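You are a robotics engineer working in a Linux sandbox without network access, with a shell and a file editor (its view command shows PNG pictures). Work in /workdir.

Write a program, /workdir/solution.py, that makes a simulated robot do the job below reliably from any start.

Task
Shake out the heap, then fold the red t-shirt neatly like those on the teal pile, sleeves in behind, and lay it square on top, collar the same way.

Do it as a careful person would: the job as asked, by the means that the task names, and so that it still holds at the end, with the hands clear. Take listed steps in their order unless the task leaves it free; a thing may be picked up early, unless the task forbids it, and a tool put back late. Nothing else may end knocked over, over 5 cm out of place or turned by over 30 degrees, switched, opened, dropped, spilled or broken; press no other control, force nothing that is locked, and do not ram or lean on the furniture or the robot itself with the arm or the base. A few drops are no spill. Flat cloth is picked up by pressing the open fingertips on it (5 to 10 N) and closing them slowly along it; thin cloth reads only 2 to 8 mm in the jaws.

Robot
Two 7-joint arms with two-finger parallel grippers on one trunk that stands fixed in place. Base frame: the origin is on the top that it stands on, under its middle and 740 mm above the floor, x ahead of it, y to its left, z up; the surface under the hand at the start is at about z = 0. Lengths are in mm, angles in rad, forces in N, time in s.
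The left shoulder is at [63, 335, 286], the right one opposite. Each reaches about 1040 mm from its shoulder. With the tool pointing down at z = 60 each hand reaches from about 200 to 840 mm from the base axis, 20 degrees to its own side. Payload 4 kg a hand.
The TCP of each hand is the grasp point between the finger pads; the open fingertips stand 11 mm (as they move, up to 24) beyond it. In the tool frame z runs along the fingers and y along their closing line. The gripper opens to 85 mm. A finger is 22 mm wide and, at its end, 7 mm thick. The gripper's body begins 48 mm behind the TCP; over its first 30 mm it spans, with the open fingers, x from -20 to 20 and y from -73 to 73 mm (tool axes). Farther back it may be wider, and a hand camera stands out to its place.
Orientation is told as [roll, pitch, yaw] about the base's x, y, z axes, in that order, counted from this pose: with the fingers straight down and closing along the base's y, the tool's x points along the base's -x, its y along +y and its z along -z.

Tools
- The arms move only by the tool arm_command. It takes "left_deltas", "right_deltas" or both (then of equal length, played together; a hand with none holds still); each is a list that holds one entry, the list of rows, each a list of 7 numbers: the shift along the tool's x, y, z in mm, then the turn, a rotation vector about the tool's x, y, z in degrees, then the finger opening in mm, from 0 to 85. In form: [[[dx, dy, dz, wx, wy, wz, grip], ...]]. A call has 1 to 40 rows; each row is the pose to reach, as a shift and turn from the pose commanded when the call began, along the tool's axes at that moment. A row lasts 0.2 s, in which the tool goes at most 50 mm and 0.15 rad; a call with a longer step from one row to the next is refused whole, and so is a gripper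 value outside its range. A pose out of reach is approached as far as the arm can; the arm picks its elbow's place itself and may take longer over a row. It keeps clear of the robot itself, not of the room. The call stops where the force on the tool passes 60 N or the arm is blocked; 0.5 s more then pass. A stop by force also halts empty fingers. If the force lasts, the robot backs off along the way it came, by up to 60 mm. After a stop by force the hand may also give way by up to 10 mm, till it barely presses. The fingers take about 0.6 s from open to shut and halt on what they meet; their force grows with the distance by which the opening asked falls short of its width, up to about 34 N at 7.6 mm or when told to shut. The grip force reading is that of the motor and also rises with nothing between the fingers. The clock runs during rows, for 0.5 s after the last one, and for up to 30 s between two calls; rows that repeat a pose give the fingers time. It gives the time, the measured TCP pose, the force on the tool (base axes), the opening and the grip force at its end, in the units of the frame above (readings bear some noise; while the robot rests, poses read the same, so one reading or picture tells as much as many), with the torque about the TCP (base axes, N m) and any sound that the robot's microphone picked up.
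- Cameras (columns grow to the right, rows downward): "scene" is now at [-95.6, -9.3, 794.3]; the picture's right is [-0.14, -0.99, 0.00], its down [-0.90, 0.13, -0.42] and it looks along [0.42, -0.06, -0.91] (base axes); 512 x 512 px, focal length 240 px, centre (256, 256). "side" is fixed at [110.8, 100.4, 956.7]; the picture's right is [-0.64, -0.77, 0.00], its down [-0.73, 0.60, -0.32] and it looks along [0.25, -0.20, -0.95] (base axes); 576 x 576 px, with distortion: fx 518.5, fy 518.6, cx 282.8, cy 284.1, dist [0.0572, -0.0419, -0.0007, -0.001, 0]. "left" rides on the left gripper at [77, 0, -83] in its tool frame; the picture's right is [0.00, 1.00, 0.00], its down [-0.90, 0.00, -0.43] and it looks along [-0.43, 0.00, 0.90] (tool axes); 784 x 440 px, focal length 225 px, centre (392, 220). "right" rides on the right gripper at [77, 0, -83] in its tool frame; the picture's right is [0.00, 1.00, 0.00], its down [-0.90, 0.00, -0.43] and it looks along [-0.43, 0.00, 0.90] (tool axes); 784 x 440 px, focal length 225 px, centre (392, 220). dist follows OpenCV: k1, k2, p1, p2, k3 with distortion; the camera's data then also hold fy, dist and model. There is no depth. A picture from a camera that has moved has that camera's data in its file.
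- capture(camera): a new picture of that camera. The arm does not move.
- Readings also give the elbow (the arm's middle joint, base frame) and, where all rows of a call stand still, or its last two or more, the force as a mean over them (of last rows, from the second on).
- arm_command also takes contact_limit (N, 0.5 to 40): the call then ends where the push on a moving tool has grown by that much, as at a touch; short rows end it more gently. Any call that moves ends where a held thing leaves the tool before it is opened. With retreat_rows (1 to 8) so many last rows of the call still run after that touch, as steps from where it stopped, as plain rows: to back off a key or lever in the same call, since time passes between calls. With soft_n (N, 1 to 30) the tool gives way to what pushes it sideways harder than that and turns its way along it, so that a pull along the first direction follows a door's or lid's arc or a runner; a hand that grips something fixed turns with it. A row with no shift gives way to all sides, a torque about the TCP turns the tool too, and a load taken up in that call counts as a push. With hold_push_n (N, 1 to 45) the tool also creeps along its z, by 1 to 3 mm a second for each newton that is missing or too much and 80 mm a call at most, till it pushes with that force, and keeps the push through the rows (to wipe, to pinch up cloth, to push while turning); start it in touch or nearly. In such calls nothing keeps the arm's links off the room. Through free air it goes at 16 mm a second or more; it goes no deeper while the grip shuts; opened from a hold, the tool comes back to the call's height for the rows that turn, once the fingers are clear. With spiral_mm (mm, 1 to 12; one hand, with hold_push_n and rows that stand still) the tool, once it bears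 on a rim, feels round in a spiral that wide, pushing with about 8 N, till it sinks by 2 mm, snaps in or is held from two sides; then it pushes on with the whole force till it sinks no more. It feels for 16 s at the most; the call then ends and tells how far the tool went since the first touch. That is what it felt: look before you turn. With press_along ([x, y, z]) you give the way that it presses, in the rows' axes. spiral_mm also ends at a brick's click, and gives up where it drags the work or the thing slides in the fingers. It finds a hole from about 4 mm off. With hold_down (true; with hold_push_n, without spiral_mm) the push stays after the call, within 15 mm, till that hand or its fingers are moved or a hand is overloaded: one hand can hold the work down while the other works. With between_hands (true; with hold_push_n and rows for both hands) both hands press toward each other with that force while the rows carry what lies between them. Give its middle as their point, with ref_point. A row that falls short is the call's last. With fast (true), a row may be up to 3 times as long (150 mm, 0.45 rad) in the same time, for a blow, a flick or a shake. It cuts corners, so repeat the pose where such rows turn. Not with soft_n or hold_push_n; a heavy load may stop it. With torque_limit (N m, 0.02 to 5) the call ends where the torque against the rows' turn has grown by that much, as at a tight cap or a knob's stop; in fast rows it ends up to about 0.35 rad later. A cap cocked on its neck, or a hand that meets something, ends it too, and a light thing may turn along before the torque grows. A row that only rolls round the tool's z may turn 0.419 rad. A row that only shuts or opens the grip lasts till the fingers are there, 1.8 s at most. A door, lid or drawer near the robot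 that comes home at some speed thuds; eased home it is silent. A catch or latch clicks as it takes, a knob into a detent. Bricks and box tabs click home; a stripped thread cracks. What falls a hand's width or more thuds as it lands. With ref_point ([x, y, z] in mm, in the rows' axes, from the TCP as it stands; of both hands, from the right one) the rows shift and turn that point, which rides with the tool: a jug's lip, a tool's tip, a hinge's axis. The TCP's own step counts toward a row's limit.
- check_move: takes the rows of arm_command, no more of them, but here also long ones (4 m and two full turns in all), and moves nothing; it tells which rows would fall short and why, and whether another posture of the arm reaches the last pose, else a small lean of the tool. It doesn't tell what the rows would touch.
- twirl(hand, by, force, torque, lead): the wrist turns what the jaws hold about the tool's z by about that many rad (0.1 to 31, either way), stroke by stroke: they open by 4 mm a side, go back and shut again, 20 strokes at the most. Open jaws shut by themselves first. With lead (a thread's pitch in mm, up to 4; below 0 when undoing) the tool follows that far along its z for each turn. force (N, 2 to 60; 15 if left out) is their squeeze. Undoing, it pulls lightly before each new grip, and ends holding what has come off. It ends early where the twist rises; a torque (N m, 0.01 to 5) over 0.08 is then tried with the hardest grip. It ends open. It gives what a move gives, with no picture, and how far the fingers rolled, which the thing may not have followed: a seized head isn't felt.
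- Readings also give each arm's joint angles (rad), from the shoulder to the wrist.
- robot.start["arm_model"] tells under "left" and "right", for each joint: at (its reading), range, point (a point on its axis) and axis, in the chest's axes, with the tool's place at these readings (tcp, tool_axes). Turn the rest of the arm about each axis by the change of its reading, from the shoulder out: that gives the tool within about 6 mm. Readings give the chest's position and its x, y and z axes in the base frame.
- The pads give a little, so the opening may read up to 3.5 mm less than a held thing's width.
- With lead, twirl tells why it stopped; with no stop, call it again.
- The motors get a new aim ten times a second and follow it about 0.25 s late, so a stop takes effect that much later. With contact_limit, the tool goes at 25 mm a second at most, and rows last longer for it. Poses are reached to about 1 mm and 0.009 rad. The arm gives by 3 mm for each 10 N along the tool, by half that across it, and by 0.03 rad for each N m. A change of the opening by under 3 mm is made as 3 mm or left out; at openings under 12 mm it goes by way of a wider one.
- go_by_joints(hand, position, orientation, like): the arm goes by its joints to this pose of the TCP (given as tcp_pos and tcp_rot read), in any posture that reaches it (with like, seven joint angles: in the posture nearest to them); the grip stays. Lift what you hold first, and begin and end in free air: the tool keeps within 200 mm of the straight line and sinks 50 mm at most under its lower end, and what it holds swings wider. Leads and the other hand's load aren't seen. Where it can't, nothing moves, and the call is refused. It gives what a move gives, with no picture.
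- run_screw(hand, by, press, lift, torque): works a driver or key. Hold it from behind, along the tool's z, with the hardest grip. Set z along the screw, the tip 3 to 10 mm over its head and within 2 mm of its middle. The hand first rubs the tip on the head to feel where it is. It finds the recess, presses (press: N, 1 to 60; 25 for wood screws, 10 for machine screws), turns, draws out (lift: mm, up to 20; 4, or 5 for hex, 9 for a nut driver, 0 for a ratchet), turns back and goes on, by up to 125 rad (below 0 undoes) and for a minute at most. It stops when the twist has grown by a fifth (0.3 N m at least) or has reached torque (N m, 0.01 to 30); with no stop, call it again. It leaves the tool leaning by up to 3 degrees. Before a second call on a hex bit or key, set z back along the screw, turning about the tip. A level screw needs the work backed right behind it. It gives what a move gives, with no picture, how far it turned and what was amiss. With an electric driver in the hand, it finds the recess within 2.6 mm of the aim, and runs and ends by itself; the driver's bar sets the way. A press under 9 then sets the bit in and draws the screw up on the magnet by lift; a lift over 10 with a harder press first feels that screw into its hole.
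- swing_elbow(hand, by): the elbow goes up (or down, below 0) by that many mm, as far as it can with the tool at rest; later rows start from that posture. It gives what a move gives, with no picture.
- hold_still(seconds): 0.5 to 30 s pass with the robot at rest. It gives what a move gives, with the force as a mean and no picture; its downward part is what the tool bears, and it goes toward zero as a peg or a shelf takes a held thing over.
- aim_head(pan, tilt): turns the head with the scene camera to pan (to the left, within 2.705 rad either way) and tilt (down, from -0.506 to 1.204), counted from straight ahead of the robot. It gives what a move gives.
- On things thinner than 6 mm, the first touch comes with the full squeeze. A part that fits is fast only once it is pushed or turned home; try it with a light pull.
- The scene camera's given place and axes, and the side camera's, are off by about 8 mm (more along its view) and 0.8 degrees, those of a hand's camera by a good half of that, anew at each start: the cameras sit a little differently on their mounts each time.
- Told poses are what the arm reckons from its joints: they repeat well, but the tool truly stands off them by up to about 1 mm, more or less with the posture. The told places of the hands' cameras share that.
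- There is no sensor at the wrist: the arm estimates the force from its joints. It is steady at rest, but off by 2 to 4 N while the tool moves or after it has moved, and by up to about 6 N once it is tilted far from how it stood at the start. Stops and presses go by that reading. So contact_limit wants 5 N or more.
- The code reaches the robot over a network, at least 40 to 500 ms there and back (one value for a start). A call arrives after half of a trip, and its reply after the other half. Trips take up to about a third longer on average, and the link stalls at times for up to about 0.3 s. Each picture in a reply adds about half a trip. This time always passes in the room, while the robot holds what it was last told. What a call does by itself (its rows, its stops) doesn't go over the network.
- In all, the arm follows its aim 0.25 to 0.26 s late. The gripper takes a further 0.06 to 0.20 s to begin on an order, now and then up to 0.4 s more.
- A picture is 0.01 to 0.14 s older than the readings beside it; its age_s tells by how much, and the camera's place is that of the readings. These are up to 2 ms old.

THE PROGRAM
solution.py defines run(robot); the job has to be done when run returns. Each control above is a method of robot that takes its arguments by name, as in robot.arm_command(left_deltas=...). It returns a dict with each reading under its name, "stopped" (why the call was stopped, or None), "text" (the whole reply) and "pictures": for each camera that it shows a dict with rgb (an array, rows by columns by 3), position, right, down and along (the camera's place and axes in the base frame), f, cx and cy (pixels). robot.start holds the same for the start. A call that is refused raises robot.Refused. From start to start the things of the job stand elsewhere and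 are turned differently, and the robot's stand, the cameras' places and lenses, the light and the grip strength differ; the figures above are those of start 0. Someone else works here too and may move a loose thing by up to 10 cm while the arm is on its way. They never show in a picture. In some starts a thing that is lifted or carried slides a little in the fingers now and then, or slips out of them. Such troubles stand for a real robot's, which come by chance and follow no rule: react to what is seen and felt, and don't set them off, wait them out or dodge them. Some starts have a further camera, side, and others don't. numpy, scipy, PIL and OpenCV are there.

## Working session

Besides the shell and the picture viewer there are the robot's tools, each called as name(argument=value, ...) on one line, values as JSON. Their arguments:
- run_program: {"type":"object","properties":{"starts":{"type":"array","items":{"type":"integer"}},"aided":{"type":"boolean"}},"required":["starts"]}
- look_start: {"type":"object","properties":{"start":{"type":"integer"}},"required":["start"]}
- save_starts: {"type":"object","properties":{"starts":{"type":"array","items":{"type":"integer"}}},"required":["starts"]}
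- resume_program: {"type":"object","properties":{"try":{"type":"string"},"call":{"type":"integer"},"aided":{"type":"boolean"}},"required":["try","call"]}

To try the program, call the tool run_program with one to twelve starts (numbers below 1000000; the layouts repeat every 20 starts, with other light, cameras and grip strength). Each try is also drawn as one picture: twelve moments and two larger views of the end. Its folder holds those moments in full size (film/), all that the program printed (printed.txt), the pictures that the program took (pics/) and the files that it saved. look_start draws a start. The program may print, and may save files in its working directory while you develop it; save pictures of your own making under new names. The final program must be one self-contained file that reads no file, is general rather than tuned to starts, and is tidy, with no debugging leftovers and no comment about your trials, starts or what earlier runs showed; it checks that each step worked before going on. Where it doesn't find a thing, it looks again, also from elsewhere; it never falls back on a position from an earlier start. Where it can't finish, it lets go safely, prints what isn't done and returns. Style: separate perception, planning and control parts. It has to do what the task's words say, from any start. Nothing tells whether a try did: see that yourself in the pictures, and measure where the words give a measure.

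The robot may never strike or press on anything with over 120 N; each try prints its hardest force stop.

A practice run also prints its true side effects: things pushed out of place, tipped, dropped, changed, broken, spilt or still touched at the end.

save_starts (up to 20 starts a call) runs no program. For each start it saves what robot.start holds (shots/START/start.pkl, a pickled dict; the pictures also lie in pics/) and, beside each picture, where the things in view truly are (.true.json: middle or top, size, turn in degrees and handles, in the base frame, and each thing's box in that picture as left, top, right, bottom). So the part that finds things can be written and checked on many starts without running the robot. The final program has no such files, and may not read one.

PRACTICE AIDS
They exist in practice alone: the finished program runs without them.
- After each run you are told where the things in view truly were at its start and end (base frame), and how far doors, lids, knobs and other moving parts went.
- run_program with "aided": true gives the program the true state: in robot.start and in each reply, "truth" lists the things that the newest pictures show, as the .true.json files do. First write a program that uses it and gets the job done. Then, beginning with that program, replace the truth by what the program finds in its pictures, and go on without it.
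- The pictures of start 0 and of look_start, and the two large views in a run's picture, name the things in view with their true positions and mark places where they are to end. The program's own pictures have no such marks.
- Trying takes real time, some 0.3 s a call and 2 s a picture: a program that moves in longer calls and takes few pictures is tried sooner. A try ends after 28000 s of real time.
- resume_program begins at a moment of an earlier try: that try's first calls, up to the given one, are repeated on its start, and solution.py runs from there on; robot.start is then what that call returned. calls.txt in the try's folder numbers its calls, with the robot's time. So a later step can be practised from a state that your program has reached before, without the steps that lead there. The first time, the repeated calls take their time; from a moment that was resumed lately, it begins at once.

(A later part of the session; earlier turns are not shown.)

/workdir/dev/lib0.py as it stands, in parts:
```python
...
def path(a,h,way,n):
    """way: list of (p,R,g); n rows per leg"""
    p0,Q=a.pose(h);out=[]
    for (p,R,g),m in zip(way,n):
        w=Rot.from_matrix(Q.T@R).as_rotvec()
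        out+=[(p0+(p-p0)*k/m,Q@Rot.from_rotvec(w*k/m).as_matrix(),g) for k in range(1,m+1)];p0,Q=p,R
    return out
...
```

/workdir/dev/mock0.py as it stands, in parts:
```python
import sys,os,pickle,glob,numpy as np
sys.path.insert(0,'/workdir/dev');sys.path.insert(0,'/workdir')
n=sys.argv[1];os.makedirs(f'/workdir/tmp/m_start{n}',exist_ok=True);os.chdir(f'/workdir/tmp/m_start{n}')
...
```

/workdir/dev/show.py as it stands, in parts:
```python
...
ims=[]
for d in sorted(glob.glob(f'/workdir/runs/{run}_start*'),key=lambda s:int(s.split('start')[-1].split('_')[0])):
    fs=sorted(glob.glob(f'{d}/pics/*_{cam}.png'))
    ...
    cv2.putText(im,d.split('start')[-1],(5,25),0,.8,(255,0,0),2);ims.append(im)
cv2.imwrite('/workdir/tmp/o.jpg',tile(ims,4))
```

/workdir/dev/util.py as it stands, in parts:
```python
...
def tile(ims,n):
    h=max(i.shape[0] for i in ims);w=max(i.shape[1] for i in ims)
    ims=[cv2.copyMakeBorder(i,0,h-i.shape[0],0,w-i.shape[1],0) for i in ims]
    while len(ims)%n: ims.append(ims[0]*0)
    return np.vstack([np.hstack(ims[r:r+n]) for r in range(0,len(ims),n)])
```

run_program(starts=[0,3,4,5,6,7,10,12,14,15,16,17], aided=true)

```text
start 0: the program ran to its end; ended at 87 s after 20 calls; force stops 0; side effects: none; picture: runs/008_start0/film.png
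truly, at the start (base frame, mm): small red t-shirt middle [196.0, -40.0, 33.0], its own corners (two of the hem, then the upper outer ends) [[121.0, -44.0, 2.0], [182.0, -39.0, 2.0], [236.0, -142.0, 1.0], [141.0, 30.0, 1.0]], the middle of its top edge [279.0, -53.0, 9.0], 19% lying open
truly, at the end (base frame, mm): small red t-shirt middle [429.0, -91.0, 8.0], its own corners (two of the hem, then the upper outer ends) [[301.0, 93.0, 2.0], [538.0, 111.0, 7.0], [617.0, -131.0, 23.0], [335.0, -125.0, 18.0]], the middle of its top edge [448.0, -178.0, 6.0], 72% lying open; folded teal t-shirt middle [342.0, 458.0, 31.0], turned 103.0 degrees; folded teal t-shirt middle [343.0, 448.0, 10.0], turned 101.0 degrees

start 3: the program ran to its end; ended at 136 s after 32 calls; force stops 0; side effects: child tee is still touched; picture: runs/008_start3/film.png
truly, at the start (base frame, mm): small red t-shirt middle [184.0, -60.0, 33.0], its own corners (two of the hem, then the upper outer ends) [[259.0, -56.0, 2.0], [198.0, -61.0, 2.0], [144.0, 42.0, 1.0], [239.0, -130.0, 1.0]], the middle of its top edge [101.0, -47.0, 9.0], 20% lying open
truly, at the end (base frame, mm): small red t-shirt middle [433.0, -79.0, 10.0], its own corners (two of the hem, then the upper outer ends) [[317.0, 144.0, 8.0], [391.0, 75.0, 18.0], [544.0, -206.0, 26.0], [273.0, -105.0, 5.0]], the middle of its top edge [455.0, -190.0, 11.0], 57% lying open; folded teal t-shirt middle [337.0, 424.0, 10.0], turned 108.0 degrees; folded teal t-shirt middle [334.0, 429.0, 31.0], turned 110.0 degrees

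start 4: the program ran to its end; ended at 93 s after 20 calls; force stops 0; side effects: none; picture: runs/008_start4/film.png
truly, at the start (base frame, mm): small red t-shirt middle [196.0, -40.0, 33.0], its own corners (two of the hem, then the upper outer ends) [[121.0, -44.0, 2.0], [182.0, -39.0, 2.0], [236.0, -142.0, 1.0], [141.0, 30.0, 1.0]], the middle of its top edge [279.0, -53.0, 9.0], 19% lying open; folded teal t-shirt middle [335.0, 443.0, 31.0], turned 99.0 degrees; folded teal t-shirt middle [335.0, 435.0, 10.0], turned 96.0 degrees
truly, at the end (base frame, mm): small red t-shirt middle [431.0, -86.0, 8.0], its own corners (two of the hem, then the upper outer ends) [[253.0, 105.0, 2.0], [555.0, 131.0, 2.0], [613.0, -127.0, 1.0], [311.0, -123.0, 23.0]], the middle of its top edge [451.0, -172.0, 10.0], 74% lying open; folded teal t-shirt middle [335.0, 443.0, 31.0], turned 99.0 degrees; folded teal t-shirt middle [335.0, 435.0, 10.0], turned 96.0 degrees

start 5: the program ran to its end; ended at 119 s after 32 calls; force stops 0; side effects: child tee is still touched; picture: runs/008_start5/film.png
truly, at the start (base frame, mm): small red t-shirt middle [196.0, -40.0, 33.0], its own corners (two of the hem, then the upper outer ends) [[121.0, -44.0, 2.0], [182.0, -39.0, 2.0], [236.0, -142.0, 1.0], [141.0, 30.0, 1.0]], the middle of its top edge [279.0, -53.0, 9.0], 19% lying open; folded teal t-shirt middle [343.0, 419.0, 31.0], turned 72.0 degrees; folded teal t-shirt middle [344.0, 414.0, 10.0], turned 69.0 degrees
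truly, at the end (base frame, mm): small red t-shirt middle [417.0, -63.0, 7.0], its own corners (two of the hem, then the upper outer ends) [[383.0, 149.0, 15.0], [568.0, 135.0, 8.0], [412.0, -138.0, 27.0], [276.0, -105.0, 14.0]], the middle of its top edge [446.0, -257.0, 2.0], 63% lying open

start 6: the program ran to its end; ended at 94 s after 20 calls; force stops 0; side effects: none; picture: runs/008_start6/film.png
truly, at the start (base frame, mm): small red t-shirt middle [184.0, -60.0, 33.0], its own corners (two of the hem, then the upper outer ends) [[259.0, -56.0, 2.0], [198.0, -61.0, 2.0], [144.0, 42.0, 1.0], [239.0, -130.0, 1.0]], the middle of its top edge [101.0, -47.0, 9.0], 20% lying open
truly, at the end (base frame, mm): small red t-shirt middle [442.0, -103.0, 7.0], its own corners (two of the hem, then the upper outer ends) [[270.0, 78.0, 4.0], [561.0, 110.0, 7.0], [646.0, -177.0, 14.0], [339.0, -128.0, 26.0]], the middle of its top edge [448.0, -170.0, 6.0], 75% lying open; folded teal t-shirt middle [341.0, 444.0, 31.0], turned 86.0 degrees; folded teal t-shirt middle [343.0, 445.0, 10.0], turned 83.0 degrees

start 7: the program ran to its end; ended at 119 s after 32 calls; force stops 0; side effects: child tee is still touched; picture: runs/008_start7/film.png
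truly, at the start (base frame, mm): small red t-shirt middle [196.0, -40.0, 33.0], its own corners (two of the hem, then the upper outer ends) [[121.0, -44.0, 2.0], [182.0, -39.0, 2.0], [236.0, -142.0, 1.0], [141.0, 30.0, 1.0]], the middle of its top edge [279.0, -53.0, 9.0], 19% lying open; folded teal t-shirt middle [344.0, 374.0, 31.0], turned 118.0 degrees; folded teal t-shirt middle [348.0, 376.0, 10.0], turned 115.0 degrees
truly, at the end (base frame, mm): small red t-shirt middle [409.0, -42.0, 9.0], its own corners (two of the hem, then the upper outer ends) [[351.0, 144.0, 17.0], [445.0, 157.0, 21.0], [444.0, -135.0, 18.0], [280.0, -97.0, 1.0]], the middle of its top edge [440.0, -215.0, 3.0], 55% lying open

start 10: the program ran to its end; ended at 85 s after 20 calls; force stops 0; side effects: none; picture: runs/008_start10/film.png
truly, at the start (base frame, mm): small red t-shirt middle [196.0, -40.0, 33.0], its own corners (two of the hem, then the upper outer ends) [[121.0, -44.0, 2.0], [182.0, -39.0, 2.0], [236.0, -142.0, 1.0], [141.0, 30.0, 1.0]], the middle of its top edge [279.0, -53.0, 9.0], 19% lying open; folded teal t-shirt middle [356.0, 338.0, 31.0], turned 70.0 degrees; folded teal t-shirt middle [358.0, 331.0, 10.0], turned 67.0 degrees
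truly, at the end (base frame, mm): small red t-shirt middle [436.0, -104.0, 7.0], its own corners (two of the hem, then the upper outer ends) [[303.0, 88.0, 5.0], [560.0, 108.0, 12.0], [631.0, -163.0, 1.0], [358.0, -128.0, 19.0]], the middle of its top edge [439.0, -166.0, 6.0], 73% lying open; folded teal t-shirt middle [356.0, 338.0, 31.0], turned 70.0 degrees; folded teal t-shirt middle [358.0, 331.0, 10.0], turned 67.0 degrees

start 12: the program ran to its end; ended at 123 s after 32 calls; force stops 0; side effects: none; picture: runs/008_start12/film.png
truly, at the start (base frame, mm): small red t-shirt middle [184.0, -60.0, 33.0], its own corners (two of the hem, then the upper outer ends) [[259.0, -56.0, 2.0], [198.0, -61.0, 2.0], [144.0, 42.0, 1.0], [239.0, -130.0, 1.0]], the middle of its top edge [101.0, -47.0, 9.0], 20% lying open; folded teal t-shirt middle [351.0, 407.0, 31.0], turned 118.0 degrees
truly, at the end (base frame, mm): small red t-shirt middle [447.0, -55.0, 8.0], its own corners (two of the hem, then the upper outer ends) [[412.0, 160.0, 18.0], [493.0, 153.0, 20.0], [601.0, -144.0, 4.0], [271.0, -113.0, 5.0]], the middle of its top edge [451.0, -245.0, 8.0], 70% lying open

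start 14: the program ran to its end; ended at 102 s after 24 calls; force stops 0; side effects: none; picture: runs/008_start14/film.png
truly, at the start (base frame, mm): small red t-shirt middle [184.0, -60.0, 33.0], its own corners (two of the hem, then the upper outer ends) [[259.0, -56.0, 2.0], [198.0, -61.0, 2.0], [144.0, 42.0, 1.0], [239.0, -130.0, 1.0]], the middle of its top edge [101.0, -47.0, 9.0], 20% lying open; folded teal t-shirt middle [347.0, 346.0, 31.0], turned 64.0 degrees; folded teal t-shirt middle [349.0, 337.0, 10.0], turned 61.0 degrees
truly, at the end (base frame, mm): small red t-shirt middle [376.0, 4.0, 6.0], its own corners (two of the hem, then the upper outer ends) [[549.0, 145.0, 4.0], [600.0, -96.0, 11.0], [307.0, -202.0, 5.0], [348.0, 90.0, 11.0]], the middle of its top edge [293.0, -9.0, 7.0], 75% lying open; folded teal t-shirt middle [347.0, 346.0, 31.0], turned 64.0 degrees; folded teal t-shirt middle [349.0, 337.0, 10.0], turned 61.0 degrees

start 15: the program ran to its end; ended at 134 s after 35 calls; force stops 0; side effects: none; picture: runs/008_start15/film.png
truly, at the start (base frame, mm): small red t-shirt middle [196.0, -40.0, 33.0], its own corners (two of the hem, then the upper outer ends) [[121.0, -44.0, 2.0], [182.0, -39.0, 2.0], [236.0, -142.0, 1.0], [141.0, 30.0, 1.0]], the middle of its top edge [279.0, -53.0, 9.0], 19% lying open
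truly, at the end (base frame, mm): small red t-shirt middle [249.0, 12.0, 17.0], its own corners (two of the hem, then the upper outer ends) [[335.0, 117.0, 24.0], [284.0, -68.0, 9.0], [227.0, -132.0, 1.0], [249.0, 90.0, 19.0]], the middle of its top edge [193.0, 41.0, 30.0], 31% lying open; folded teal t-shirt middle [334.0, 411.0, 31.0], turned 97.0 degrees; folded teal t-shirt middle [334.0, 403.0, 10.0], turned 95.0 degrees

start 16: the program ran to its end; ended at 107 s after 26 calls; force stops 0; side effects: none; picture: runs/008_start16/film.png
truly, at the start (base frame, mm): small red t-shirt middle [184.0, -60.0, 33.0], its own corners (two of the hem, then the upper outer ends) [[259.0, -56.0, 2.0], [198.0, -61.0, 2.0], [144.0, 42.0, 1.0], [239.0, -130.0, 1.0]], the middle of its top edge [101.0, -47.0, 9.0], 20% lying open
truly, at the end (base frame, mm): small red t-shirt middle [362.0, -22.0, 7.0], its own corners (two of the hem, then the upper outer ends) [[461.0, 14.0, 9.0], [546.0, -101.0, 17.0], [308.0, -210.0, 8.0], [360.0, 85.0, 15.0]], the middle of its top edge [310.0, -20.0, 6.0], 64% lying open; folded teal t-shirt middle [352.0, 387.0, 31.0], turned 107.0 degrees; folded teal t-shirt middle [353.0, 380.0, 10.0], turned 104.0 degrees

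start 17: the program ran to its end; ended at 133 s after 38 calls; force stops 0; side effects: none; picture: runs/008_start17/film.png
truly, at the start (base frame, mm): small red t-shirt middle [196.0, -40.0, 33.0], its own corners (two of the hem, then the upper outer ends) [[121.0, -44.0, 2.0], [182.0, -39.0, 2.0], [236.0, -142.0, 1.0], [141.0, 30.0, 1.0]], the middle of its top edge [279.0, -53.0, 9.0], 19% lying open
truly, at the end (base frame, mm): small red t-shirt middle [527.0, 10.0, 14.0], its own corners (two of the hem, then the upper outer ends) [[583.0, 130.0, 2.0], [565.0, -157.0, 6.0], [490.0, 7.0, 5.0], [555.0, 177.0, 1.0]], the middle of its top edge [571.0, -14.0, 12.0], 35% lying open; folded teal t-shirt middle [351.0, 417.0, 31.0], turned 64.0 degrees; folded teal t-shirt middle [353.0, 409.0, 10.0], turned 61.0 degrees
```

```bash
cd /workdir; cat > dev/grid.py <<'EOF'
import sys;sys.path.insert(0,'/workdir/dev')
from util import *
run=sys.argv[1];tags=sys.argv[2].split(',');sc=float(sys.argv[3]);sel=sys.argv[4].split(',') if len(sys.argv)>4 else None
ims=[]
for d in sorted(glob.glob(f'/workdir/runs/{run}_start*'),key=lambda s:int(s.split('start')[-1].split('_')[0])):
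    n=d.split('start')[-1]
    if sel and n not in sel: continue
    for t in tags:
        im=cv2.imread(f'{d}/{t}.png')
        if im is None: im=np.zeros((640,1020,3),np.uint8)
        im=im[:,:660] if t=='s6' else im[:,360:]
        im=cv2.resize(im,None,fx=sc,fy=sc,interpolation=cv2.INTER_AREA)
        cv2.putText(im,n+' '+t,(5,18),0,.6,(255,0,0),2);ims.append(im)
cv2.imwrite('/workdir/tmp/o.jpg',tile(ims,6))
EOF
python3 dev/grid.py 008 s1,s2,s3,s4,s5,s6 .45 0,3,4,5,6,7; cp tmp/o.jpg tmp/o2.jpg;python3 dev/grid.py 008 s1,s2,s3,s4,s5,s6 .45 10,12,14,15,16,17; grep -E "!|OFF|stopped|Error" runs/008*/log.txt | cut -c1-250
```

```text
runs/008_start0/log.txt:    ! right hand out of reach, approached as far as the arm can: row 14 (row 14: joint 4 at its end (1 is at the shoulder); short by 8.0 mm and 0.017 rad)
runs/008_start0/log.txt:   OFF right [-14.  -7. 149.]
runs/008_start0/log.txt:    print('   OFF',h,(p-s.cmd[h][0]).round());s.cmd[h]=(p,R);s.at[h][:3]=p+TIP*R[:,2];raise RuntimeError('off')
runs/008_start0/log.txt:RuntimeError: off
runs/008_start10/log.txt:    ! right hand out of reach, approached as far as the arm can: row 17 (row 17: the arm would meet the other arm; short by 22.0 mm and 0.017 rad)
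runs/008_start10/log.txt:   OFF left [ -0.   2. 100.]
runs/008_start10/log.txt:    print('   OFF',h,(p-s.cmd[h][0]).round());s.cmd[h]=(p,R);s.at[h][:3]=p+TIP*R[:,2];raise RuntimeError('off')
runs/008_start10/log.txt:RuntimeError: off
runs/008_start12/log.txt:    ! left hand out of reach, approached as far as the arm can: row 18 (row 18: the arm would meet the other arm; short by 33.0 mm and 0.0 rad)
runs/008_start12/log.txt:   OFF left [ 59.  92. 220.]
runs/008_start12/log.txt:    print('   OFF',h,(p-s.cmd[h][0]).round());s.cmd[h]=(p,R);s.at[h][:3]=p+TIP*R[:,2];raise RuntimeError('off')
runs/008_start12/log.txt:RuntimeError: off
runs/008_start14/log.txt:#24 look rows 18 real 7.4 clk 102.1 stopped in row 10 (right hand): the arm was blocked (hand on the other arm); the commanded pose is now the measured one l [383, 37, 196] F[0, -2, 1] w85.0/0.0 r [515, 71, 218] F[0, 1, -1] w
runs/008_start14/log.txt:    ! the left forearm leant on something, up to 55 N
runs/008_start14/log.txt:    ! stops so far: 1
runs/008_start14/log.txt:    ! stopped in row 10 (right hand): the arm was blocked (hand on the other arm); the commanded pose is now the measured one
runs/008_start14/log.txt:   OFF left [ -17. -383. -128.]
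runs/008_start14/log.txt:    print('   OFF',h,(p-s.cmd[h][0]).round());s.cmd[h]=(p,R);s.at[h][:3]=p+TIP*R[:,2];raise RuntimeError('off')
runs/008_start14/log.txt:RuntimeError: off
runs/008_start15/log.txt:   OFF right [-2. -4. -1.]
runs/008_start15/log.txt:    print('   OFF',h,(p-s.cmd[h][0]).round());s.cmd[h]=(p,R);s.at[h][:3]=p+TIP*R[:,2];raise RuntimeError('off')
runs/008_start15/log.txt:RuntimeError: off
runs/008_start16/log.txt:    ! right hand out of reach, approached as far as the arm can: row 21 (row 21: joint 4 at its end (1 is at the shoulder); short by 21.0 mm and 0.0 rad)
runs/008_start16/log.txt:   OFF right [ 1. -0. 53.]
runs/008_start16/log.txt:    print('   OFF',h,(p-s.cmd[h][0]).round());s.cmd[h]=(p,R);s.at[h][:3]=p+TIP*R[:,2];raise RuntimeError('off')
runs/008_start16/log.txt:RuntimeError: off
runs/008_start17/log.txt:    ! left hand out of reach, approached as far as the arm can: row 17 (row 17: the arm would meet the other arm; short by 37.0 mm and 0.052 rad)
runs/008_start17/log.txt:   OFF left [  9.  35. 172.]
runs/008_start17/log.txt:    print('   OFF',h,(p-s.cmd[h][0]).round());s.cmd[h]=(p,R);s.at[h][:3]=p+TIP*R[:,2];raise RuntimeError('off')
runs/008_start17/log.txt:RuntimeError: off
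runs/008_start3/log.txt:   OFF left [-1.  8. -3.]
runs/008_start3/log.txt:    print('   OFF',h,(p-s.cmd[h][0]).round());s.cmd[h]=(p,R);s.at[h][:3]=p+TIP*R[:,2];raise RuntimeError('off')
runs/008_start3/log.txt:RuntimeError: off
runs/008_start4/log.txt:    ! right hand out of reach, approached as far as the arm can: row 18 (row 18: joint 4 at its end (1 is at the shoulder); short by 28.0 mm and 0.052 rad)
runs/008_start4/log.txt:   OFF right [-16. -11. 170.]
runs/008_start4/log.txt:    print('   OFF',h,(p-s.cmd[h][0]).round());s.cmd[h]=(p,R);s.at[h][:3]=p+TIP*R[:,2];raise RuntimeError('off')
runs/008_start4/log.txt:RuntimeError: off
runs/008_start5/log.txt:   OFF right [ 1. -8. -0.]
runs/008_start5/log.txt:    print('   OFF',h,(p-s.cmd[h][0]).round());s.cmd[h]=(p,R);s.at[h][:3]=p+TIP*R[:,2];raise RuntimeError('off')
runs/008_start5/log.txt:RuntimeError: off
runs/008_start6/log.txt:    ! right hand out of reach, approached as far as the arm can: row 14 (row 14: joint 4 at its end (1 is at the shoulder); short by 10.0 mm and 0.017 rad)
runs/008_start6/log.txt:   OFF right [-14.  -6. 151.]
runs/008_start6/log.txt:    print('   OFF',h,(p-s.cmd[h][0]).round());s.cmd[h]=(p,R);s.at[h][:3]=p+TIP*R[:,2];raise RuntimeError('off')
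runs/008_start6/log.txt:RuntimeError: off
runs/008_start7/log.txt:   OFF right [-1. -7.  1.]
runs/008_start7/log.txt:    print('   OFF',h,(p-s.cmd[h][0]).round());s.cmd[h]=(p,R);s.at[h][:3]=p+TIP*R[:,2];raise RuntimeError('off')
runs/008_start7/log.txt:RuntimeError: off[ WARN:0@0.053] global loadsave.cpp:275 findDecoder imread_('/workdir/runs/008_start0/s3.png'): can't open/read file: check file path/integrity
[ WARN:0@0.057] global loadsave.cpp:275 findDecoder imread_('/workdir/runs/008_start0/s4.png'): can't open/read file: check file path/integrity
[ WARN:0@0.060] global loadsave.cpp:275 findDecoder imread_('/workdir/runs/008_start0/s5.png'): can't open/read file: check file path/integrity
[ WARN:0@0.063] global loadsave.cpp:275 findDecoder imread_('/workdir/runs/008_start0/s6.png'): can't open/read file: check file path/integrity
[ WARN:0@0.135] global loadsave.cpp:275 findDecoder imread_('/workdir/runs/008_start3/s5.png'): can't open/read file: check file path/integrity
[ WARN:0@0.138] global loadsave.cpp:275 findDecoder imread_('/workdir/runs/008_start3/s6.png'): can't open/read file: check file path/integrity
[ WARN:0@0.176] global loadsave.cpp:275 findDecoder imread_('/workdir/runs/008_start4/s3.png'): can't open/read file: check file path/integrity
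[ WARN:0@0.179] global loadsave.cpp:275 findDecoder imread_('/workdir/runs/008_start4/s4.png'): can't open/read file: check file path/integrity
[ WARN:0@0.182] global loadsave.cpp:275 findDecoder imread_('/workdir/runs/008_start4/s5.png'): can't open/read file: check file path/integrity
[ WARN:0@0.185] global loadsave.cpp:275 findDecoder imread_('/workdir/runs/008_start4/s6.png'): can't open/read file: check file path/integrity
[ WARN:0@0.260] global loadsave.cpp:275 findDecoder imread_('/workdir/runs/008_start5/s5.png'): can't open/read file: check file path/integrity
[ WARN:0@0.264] global loadsave.cpp:275 findDecoder imread_('/workdir/runs/008_start5/s6.png'): can't open/read file: check file path/integrity
[ WARN:0@0.304] global loadsave.cpp:275 findDecoder imread_('/workdir/runs/008_start6/s3.png'): can't open/read file: check file path/integrity
[ WARN:0@0.308] global loadsave.cpp:275 findDecoder imread_('/workdir/runs/008_start6/s4.png'): can't open/read file: check file path/integrity
[ WARN:0@0.311] global loadsave.cpp:275 findDecoder imread_('/workdir/runs/008_start6/s5.png'): can't open/read file: check file path/integrity
[ WARN:0@0.315] global loadsave.cpp:275 findDecoder imread_('/workdir/runs/008_start6/s6.png'): can't open/read file: check file path/integrity
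[ WARN:0@0.389] global loadsave.cpp:275 findDecoder imread_('/workdir/runs/008_start7/s5.png'): can't open/read file: check file path/integrity
[ WARN:0@0.393] global loadsave.cpp:275 findDecoder imread_('/workdir/runs/008_start7/s6.png'): can't open/read file: check file path/integrity
[ WARN:0@0.055] global loadsave.cpp:275 findDecoder imread_('/workdir/runs/008_start10/s3.png'): can't open/read file: check file path/integrity
[ WARN:0@0.059] global loadsave.cpp:275 findDecoder imread_('/workdir/runs/008_start10/s4.png'): can't open/read file: check file path/integrity
[ WARN:0@0.062] global loadsave.cpp:275 findDecoder imread_('/workdir/runs/008_start10/s5.png'): can't open/read file: check file path/integrity
[ WARN:0@0.065] global loadsave.cpp:275 findDecoder imread_('/workdir/runs/008_start10/s6.png'): can't open/read file: check file path/integrity
[ WARN:0@0.137] global loadsave.cpp:275 findDecoder imread_('/workdir/runs/008_start12/s5.png'): can't open/read file: check file path/integrity
[ WARN:0@0.141] global loadsave.cpp:275 findDecoder imread_('/workdir/runs/008_start12/s6.png'): can't open/read file: check file path/integrity
[ WARN:0@0.180] global loadsave.cpp:275 findDecoder imread_('/workdir/runs/008_start14/s3.png'): can't open/read file: check file path/integrity
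[ WARN:0@0.183] global loadsave.cpp:275 findDecoder imread_('/workdir/runs/008_start14/s4.png'): can't open/read file: check file path/integrity
[ WARN:0@0.186] global loadsave.cpp:275 findDecoder imread_('/workdir/runs/008_start14/s5.png'): can't open/read file: check file path/integrity
[ WARN:0@0.189] global loadsave.cpp:275 findDecoder imread_('/workdir/runs/008_start14/s6.png'): can't open/read file: check file path/integrity
[ WARN:0@0.264] global loadsave.cpp:275 findDecoder imread_('/workdir/runs/008_start15/s5.png'): can't open/read file: check file path/integrity
[ WARN:0@0.268] global loadsave.cpp:275 findDecoder imread_('/workdir/runs/008_start15/s6.png'): can't open/read file: check file path/integrity
[ WARN:0@0.323] global loadsave.cpp:275 findDecoder imread_('/workdir/runs/008_start16/s4.png'): can't open/read file: check file path/integrity
[ WARN:0@0.327] global loadsave.cpp:275 findDecoder imread_('/workdir/runs/008_start16/s5.png'): can't open/read file: check file path/integrity
[ WARN:0@0.330] global loadsave.cpp:275 findDecoder imread_('/workdir/runs/008_start16/s6.png'): can't open/read file: check file path/integrity
[ WARN:0@0.424] global loadsave.cpp:275 findDecoder imread_('/workdir/runs/008_start17/s6.png'): can't open/read file: check file path/integrity
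```

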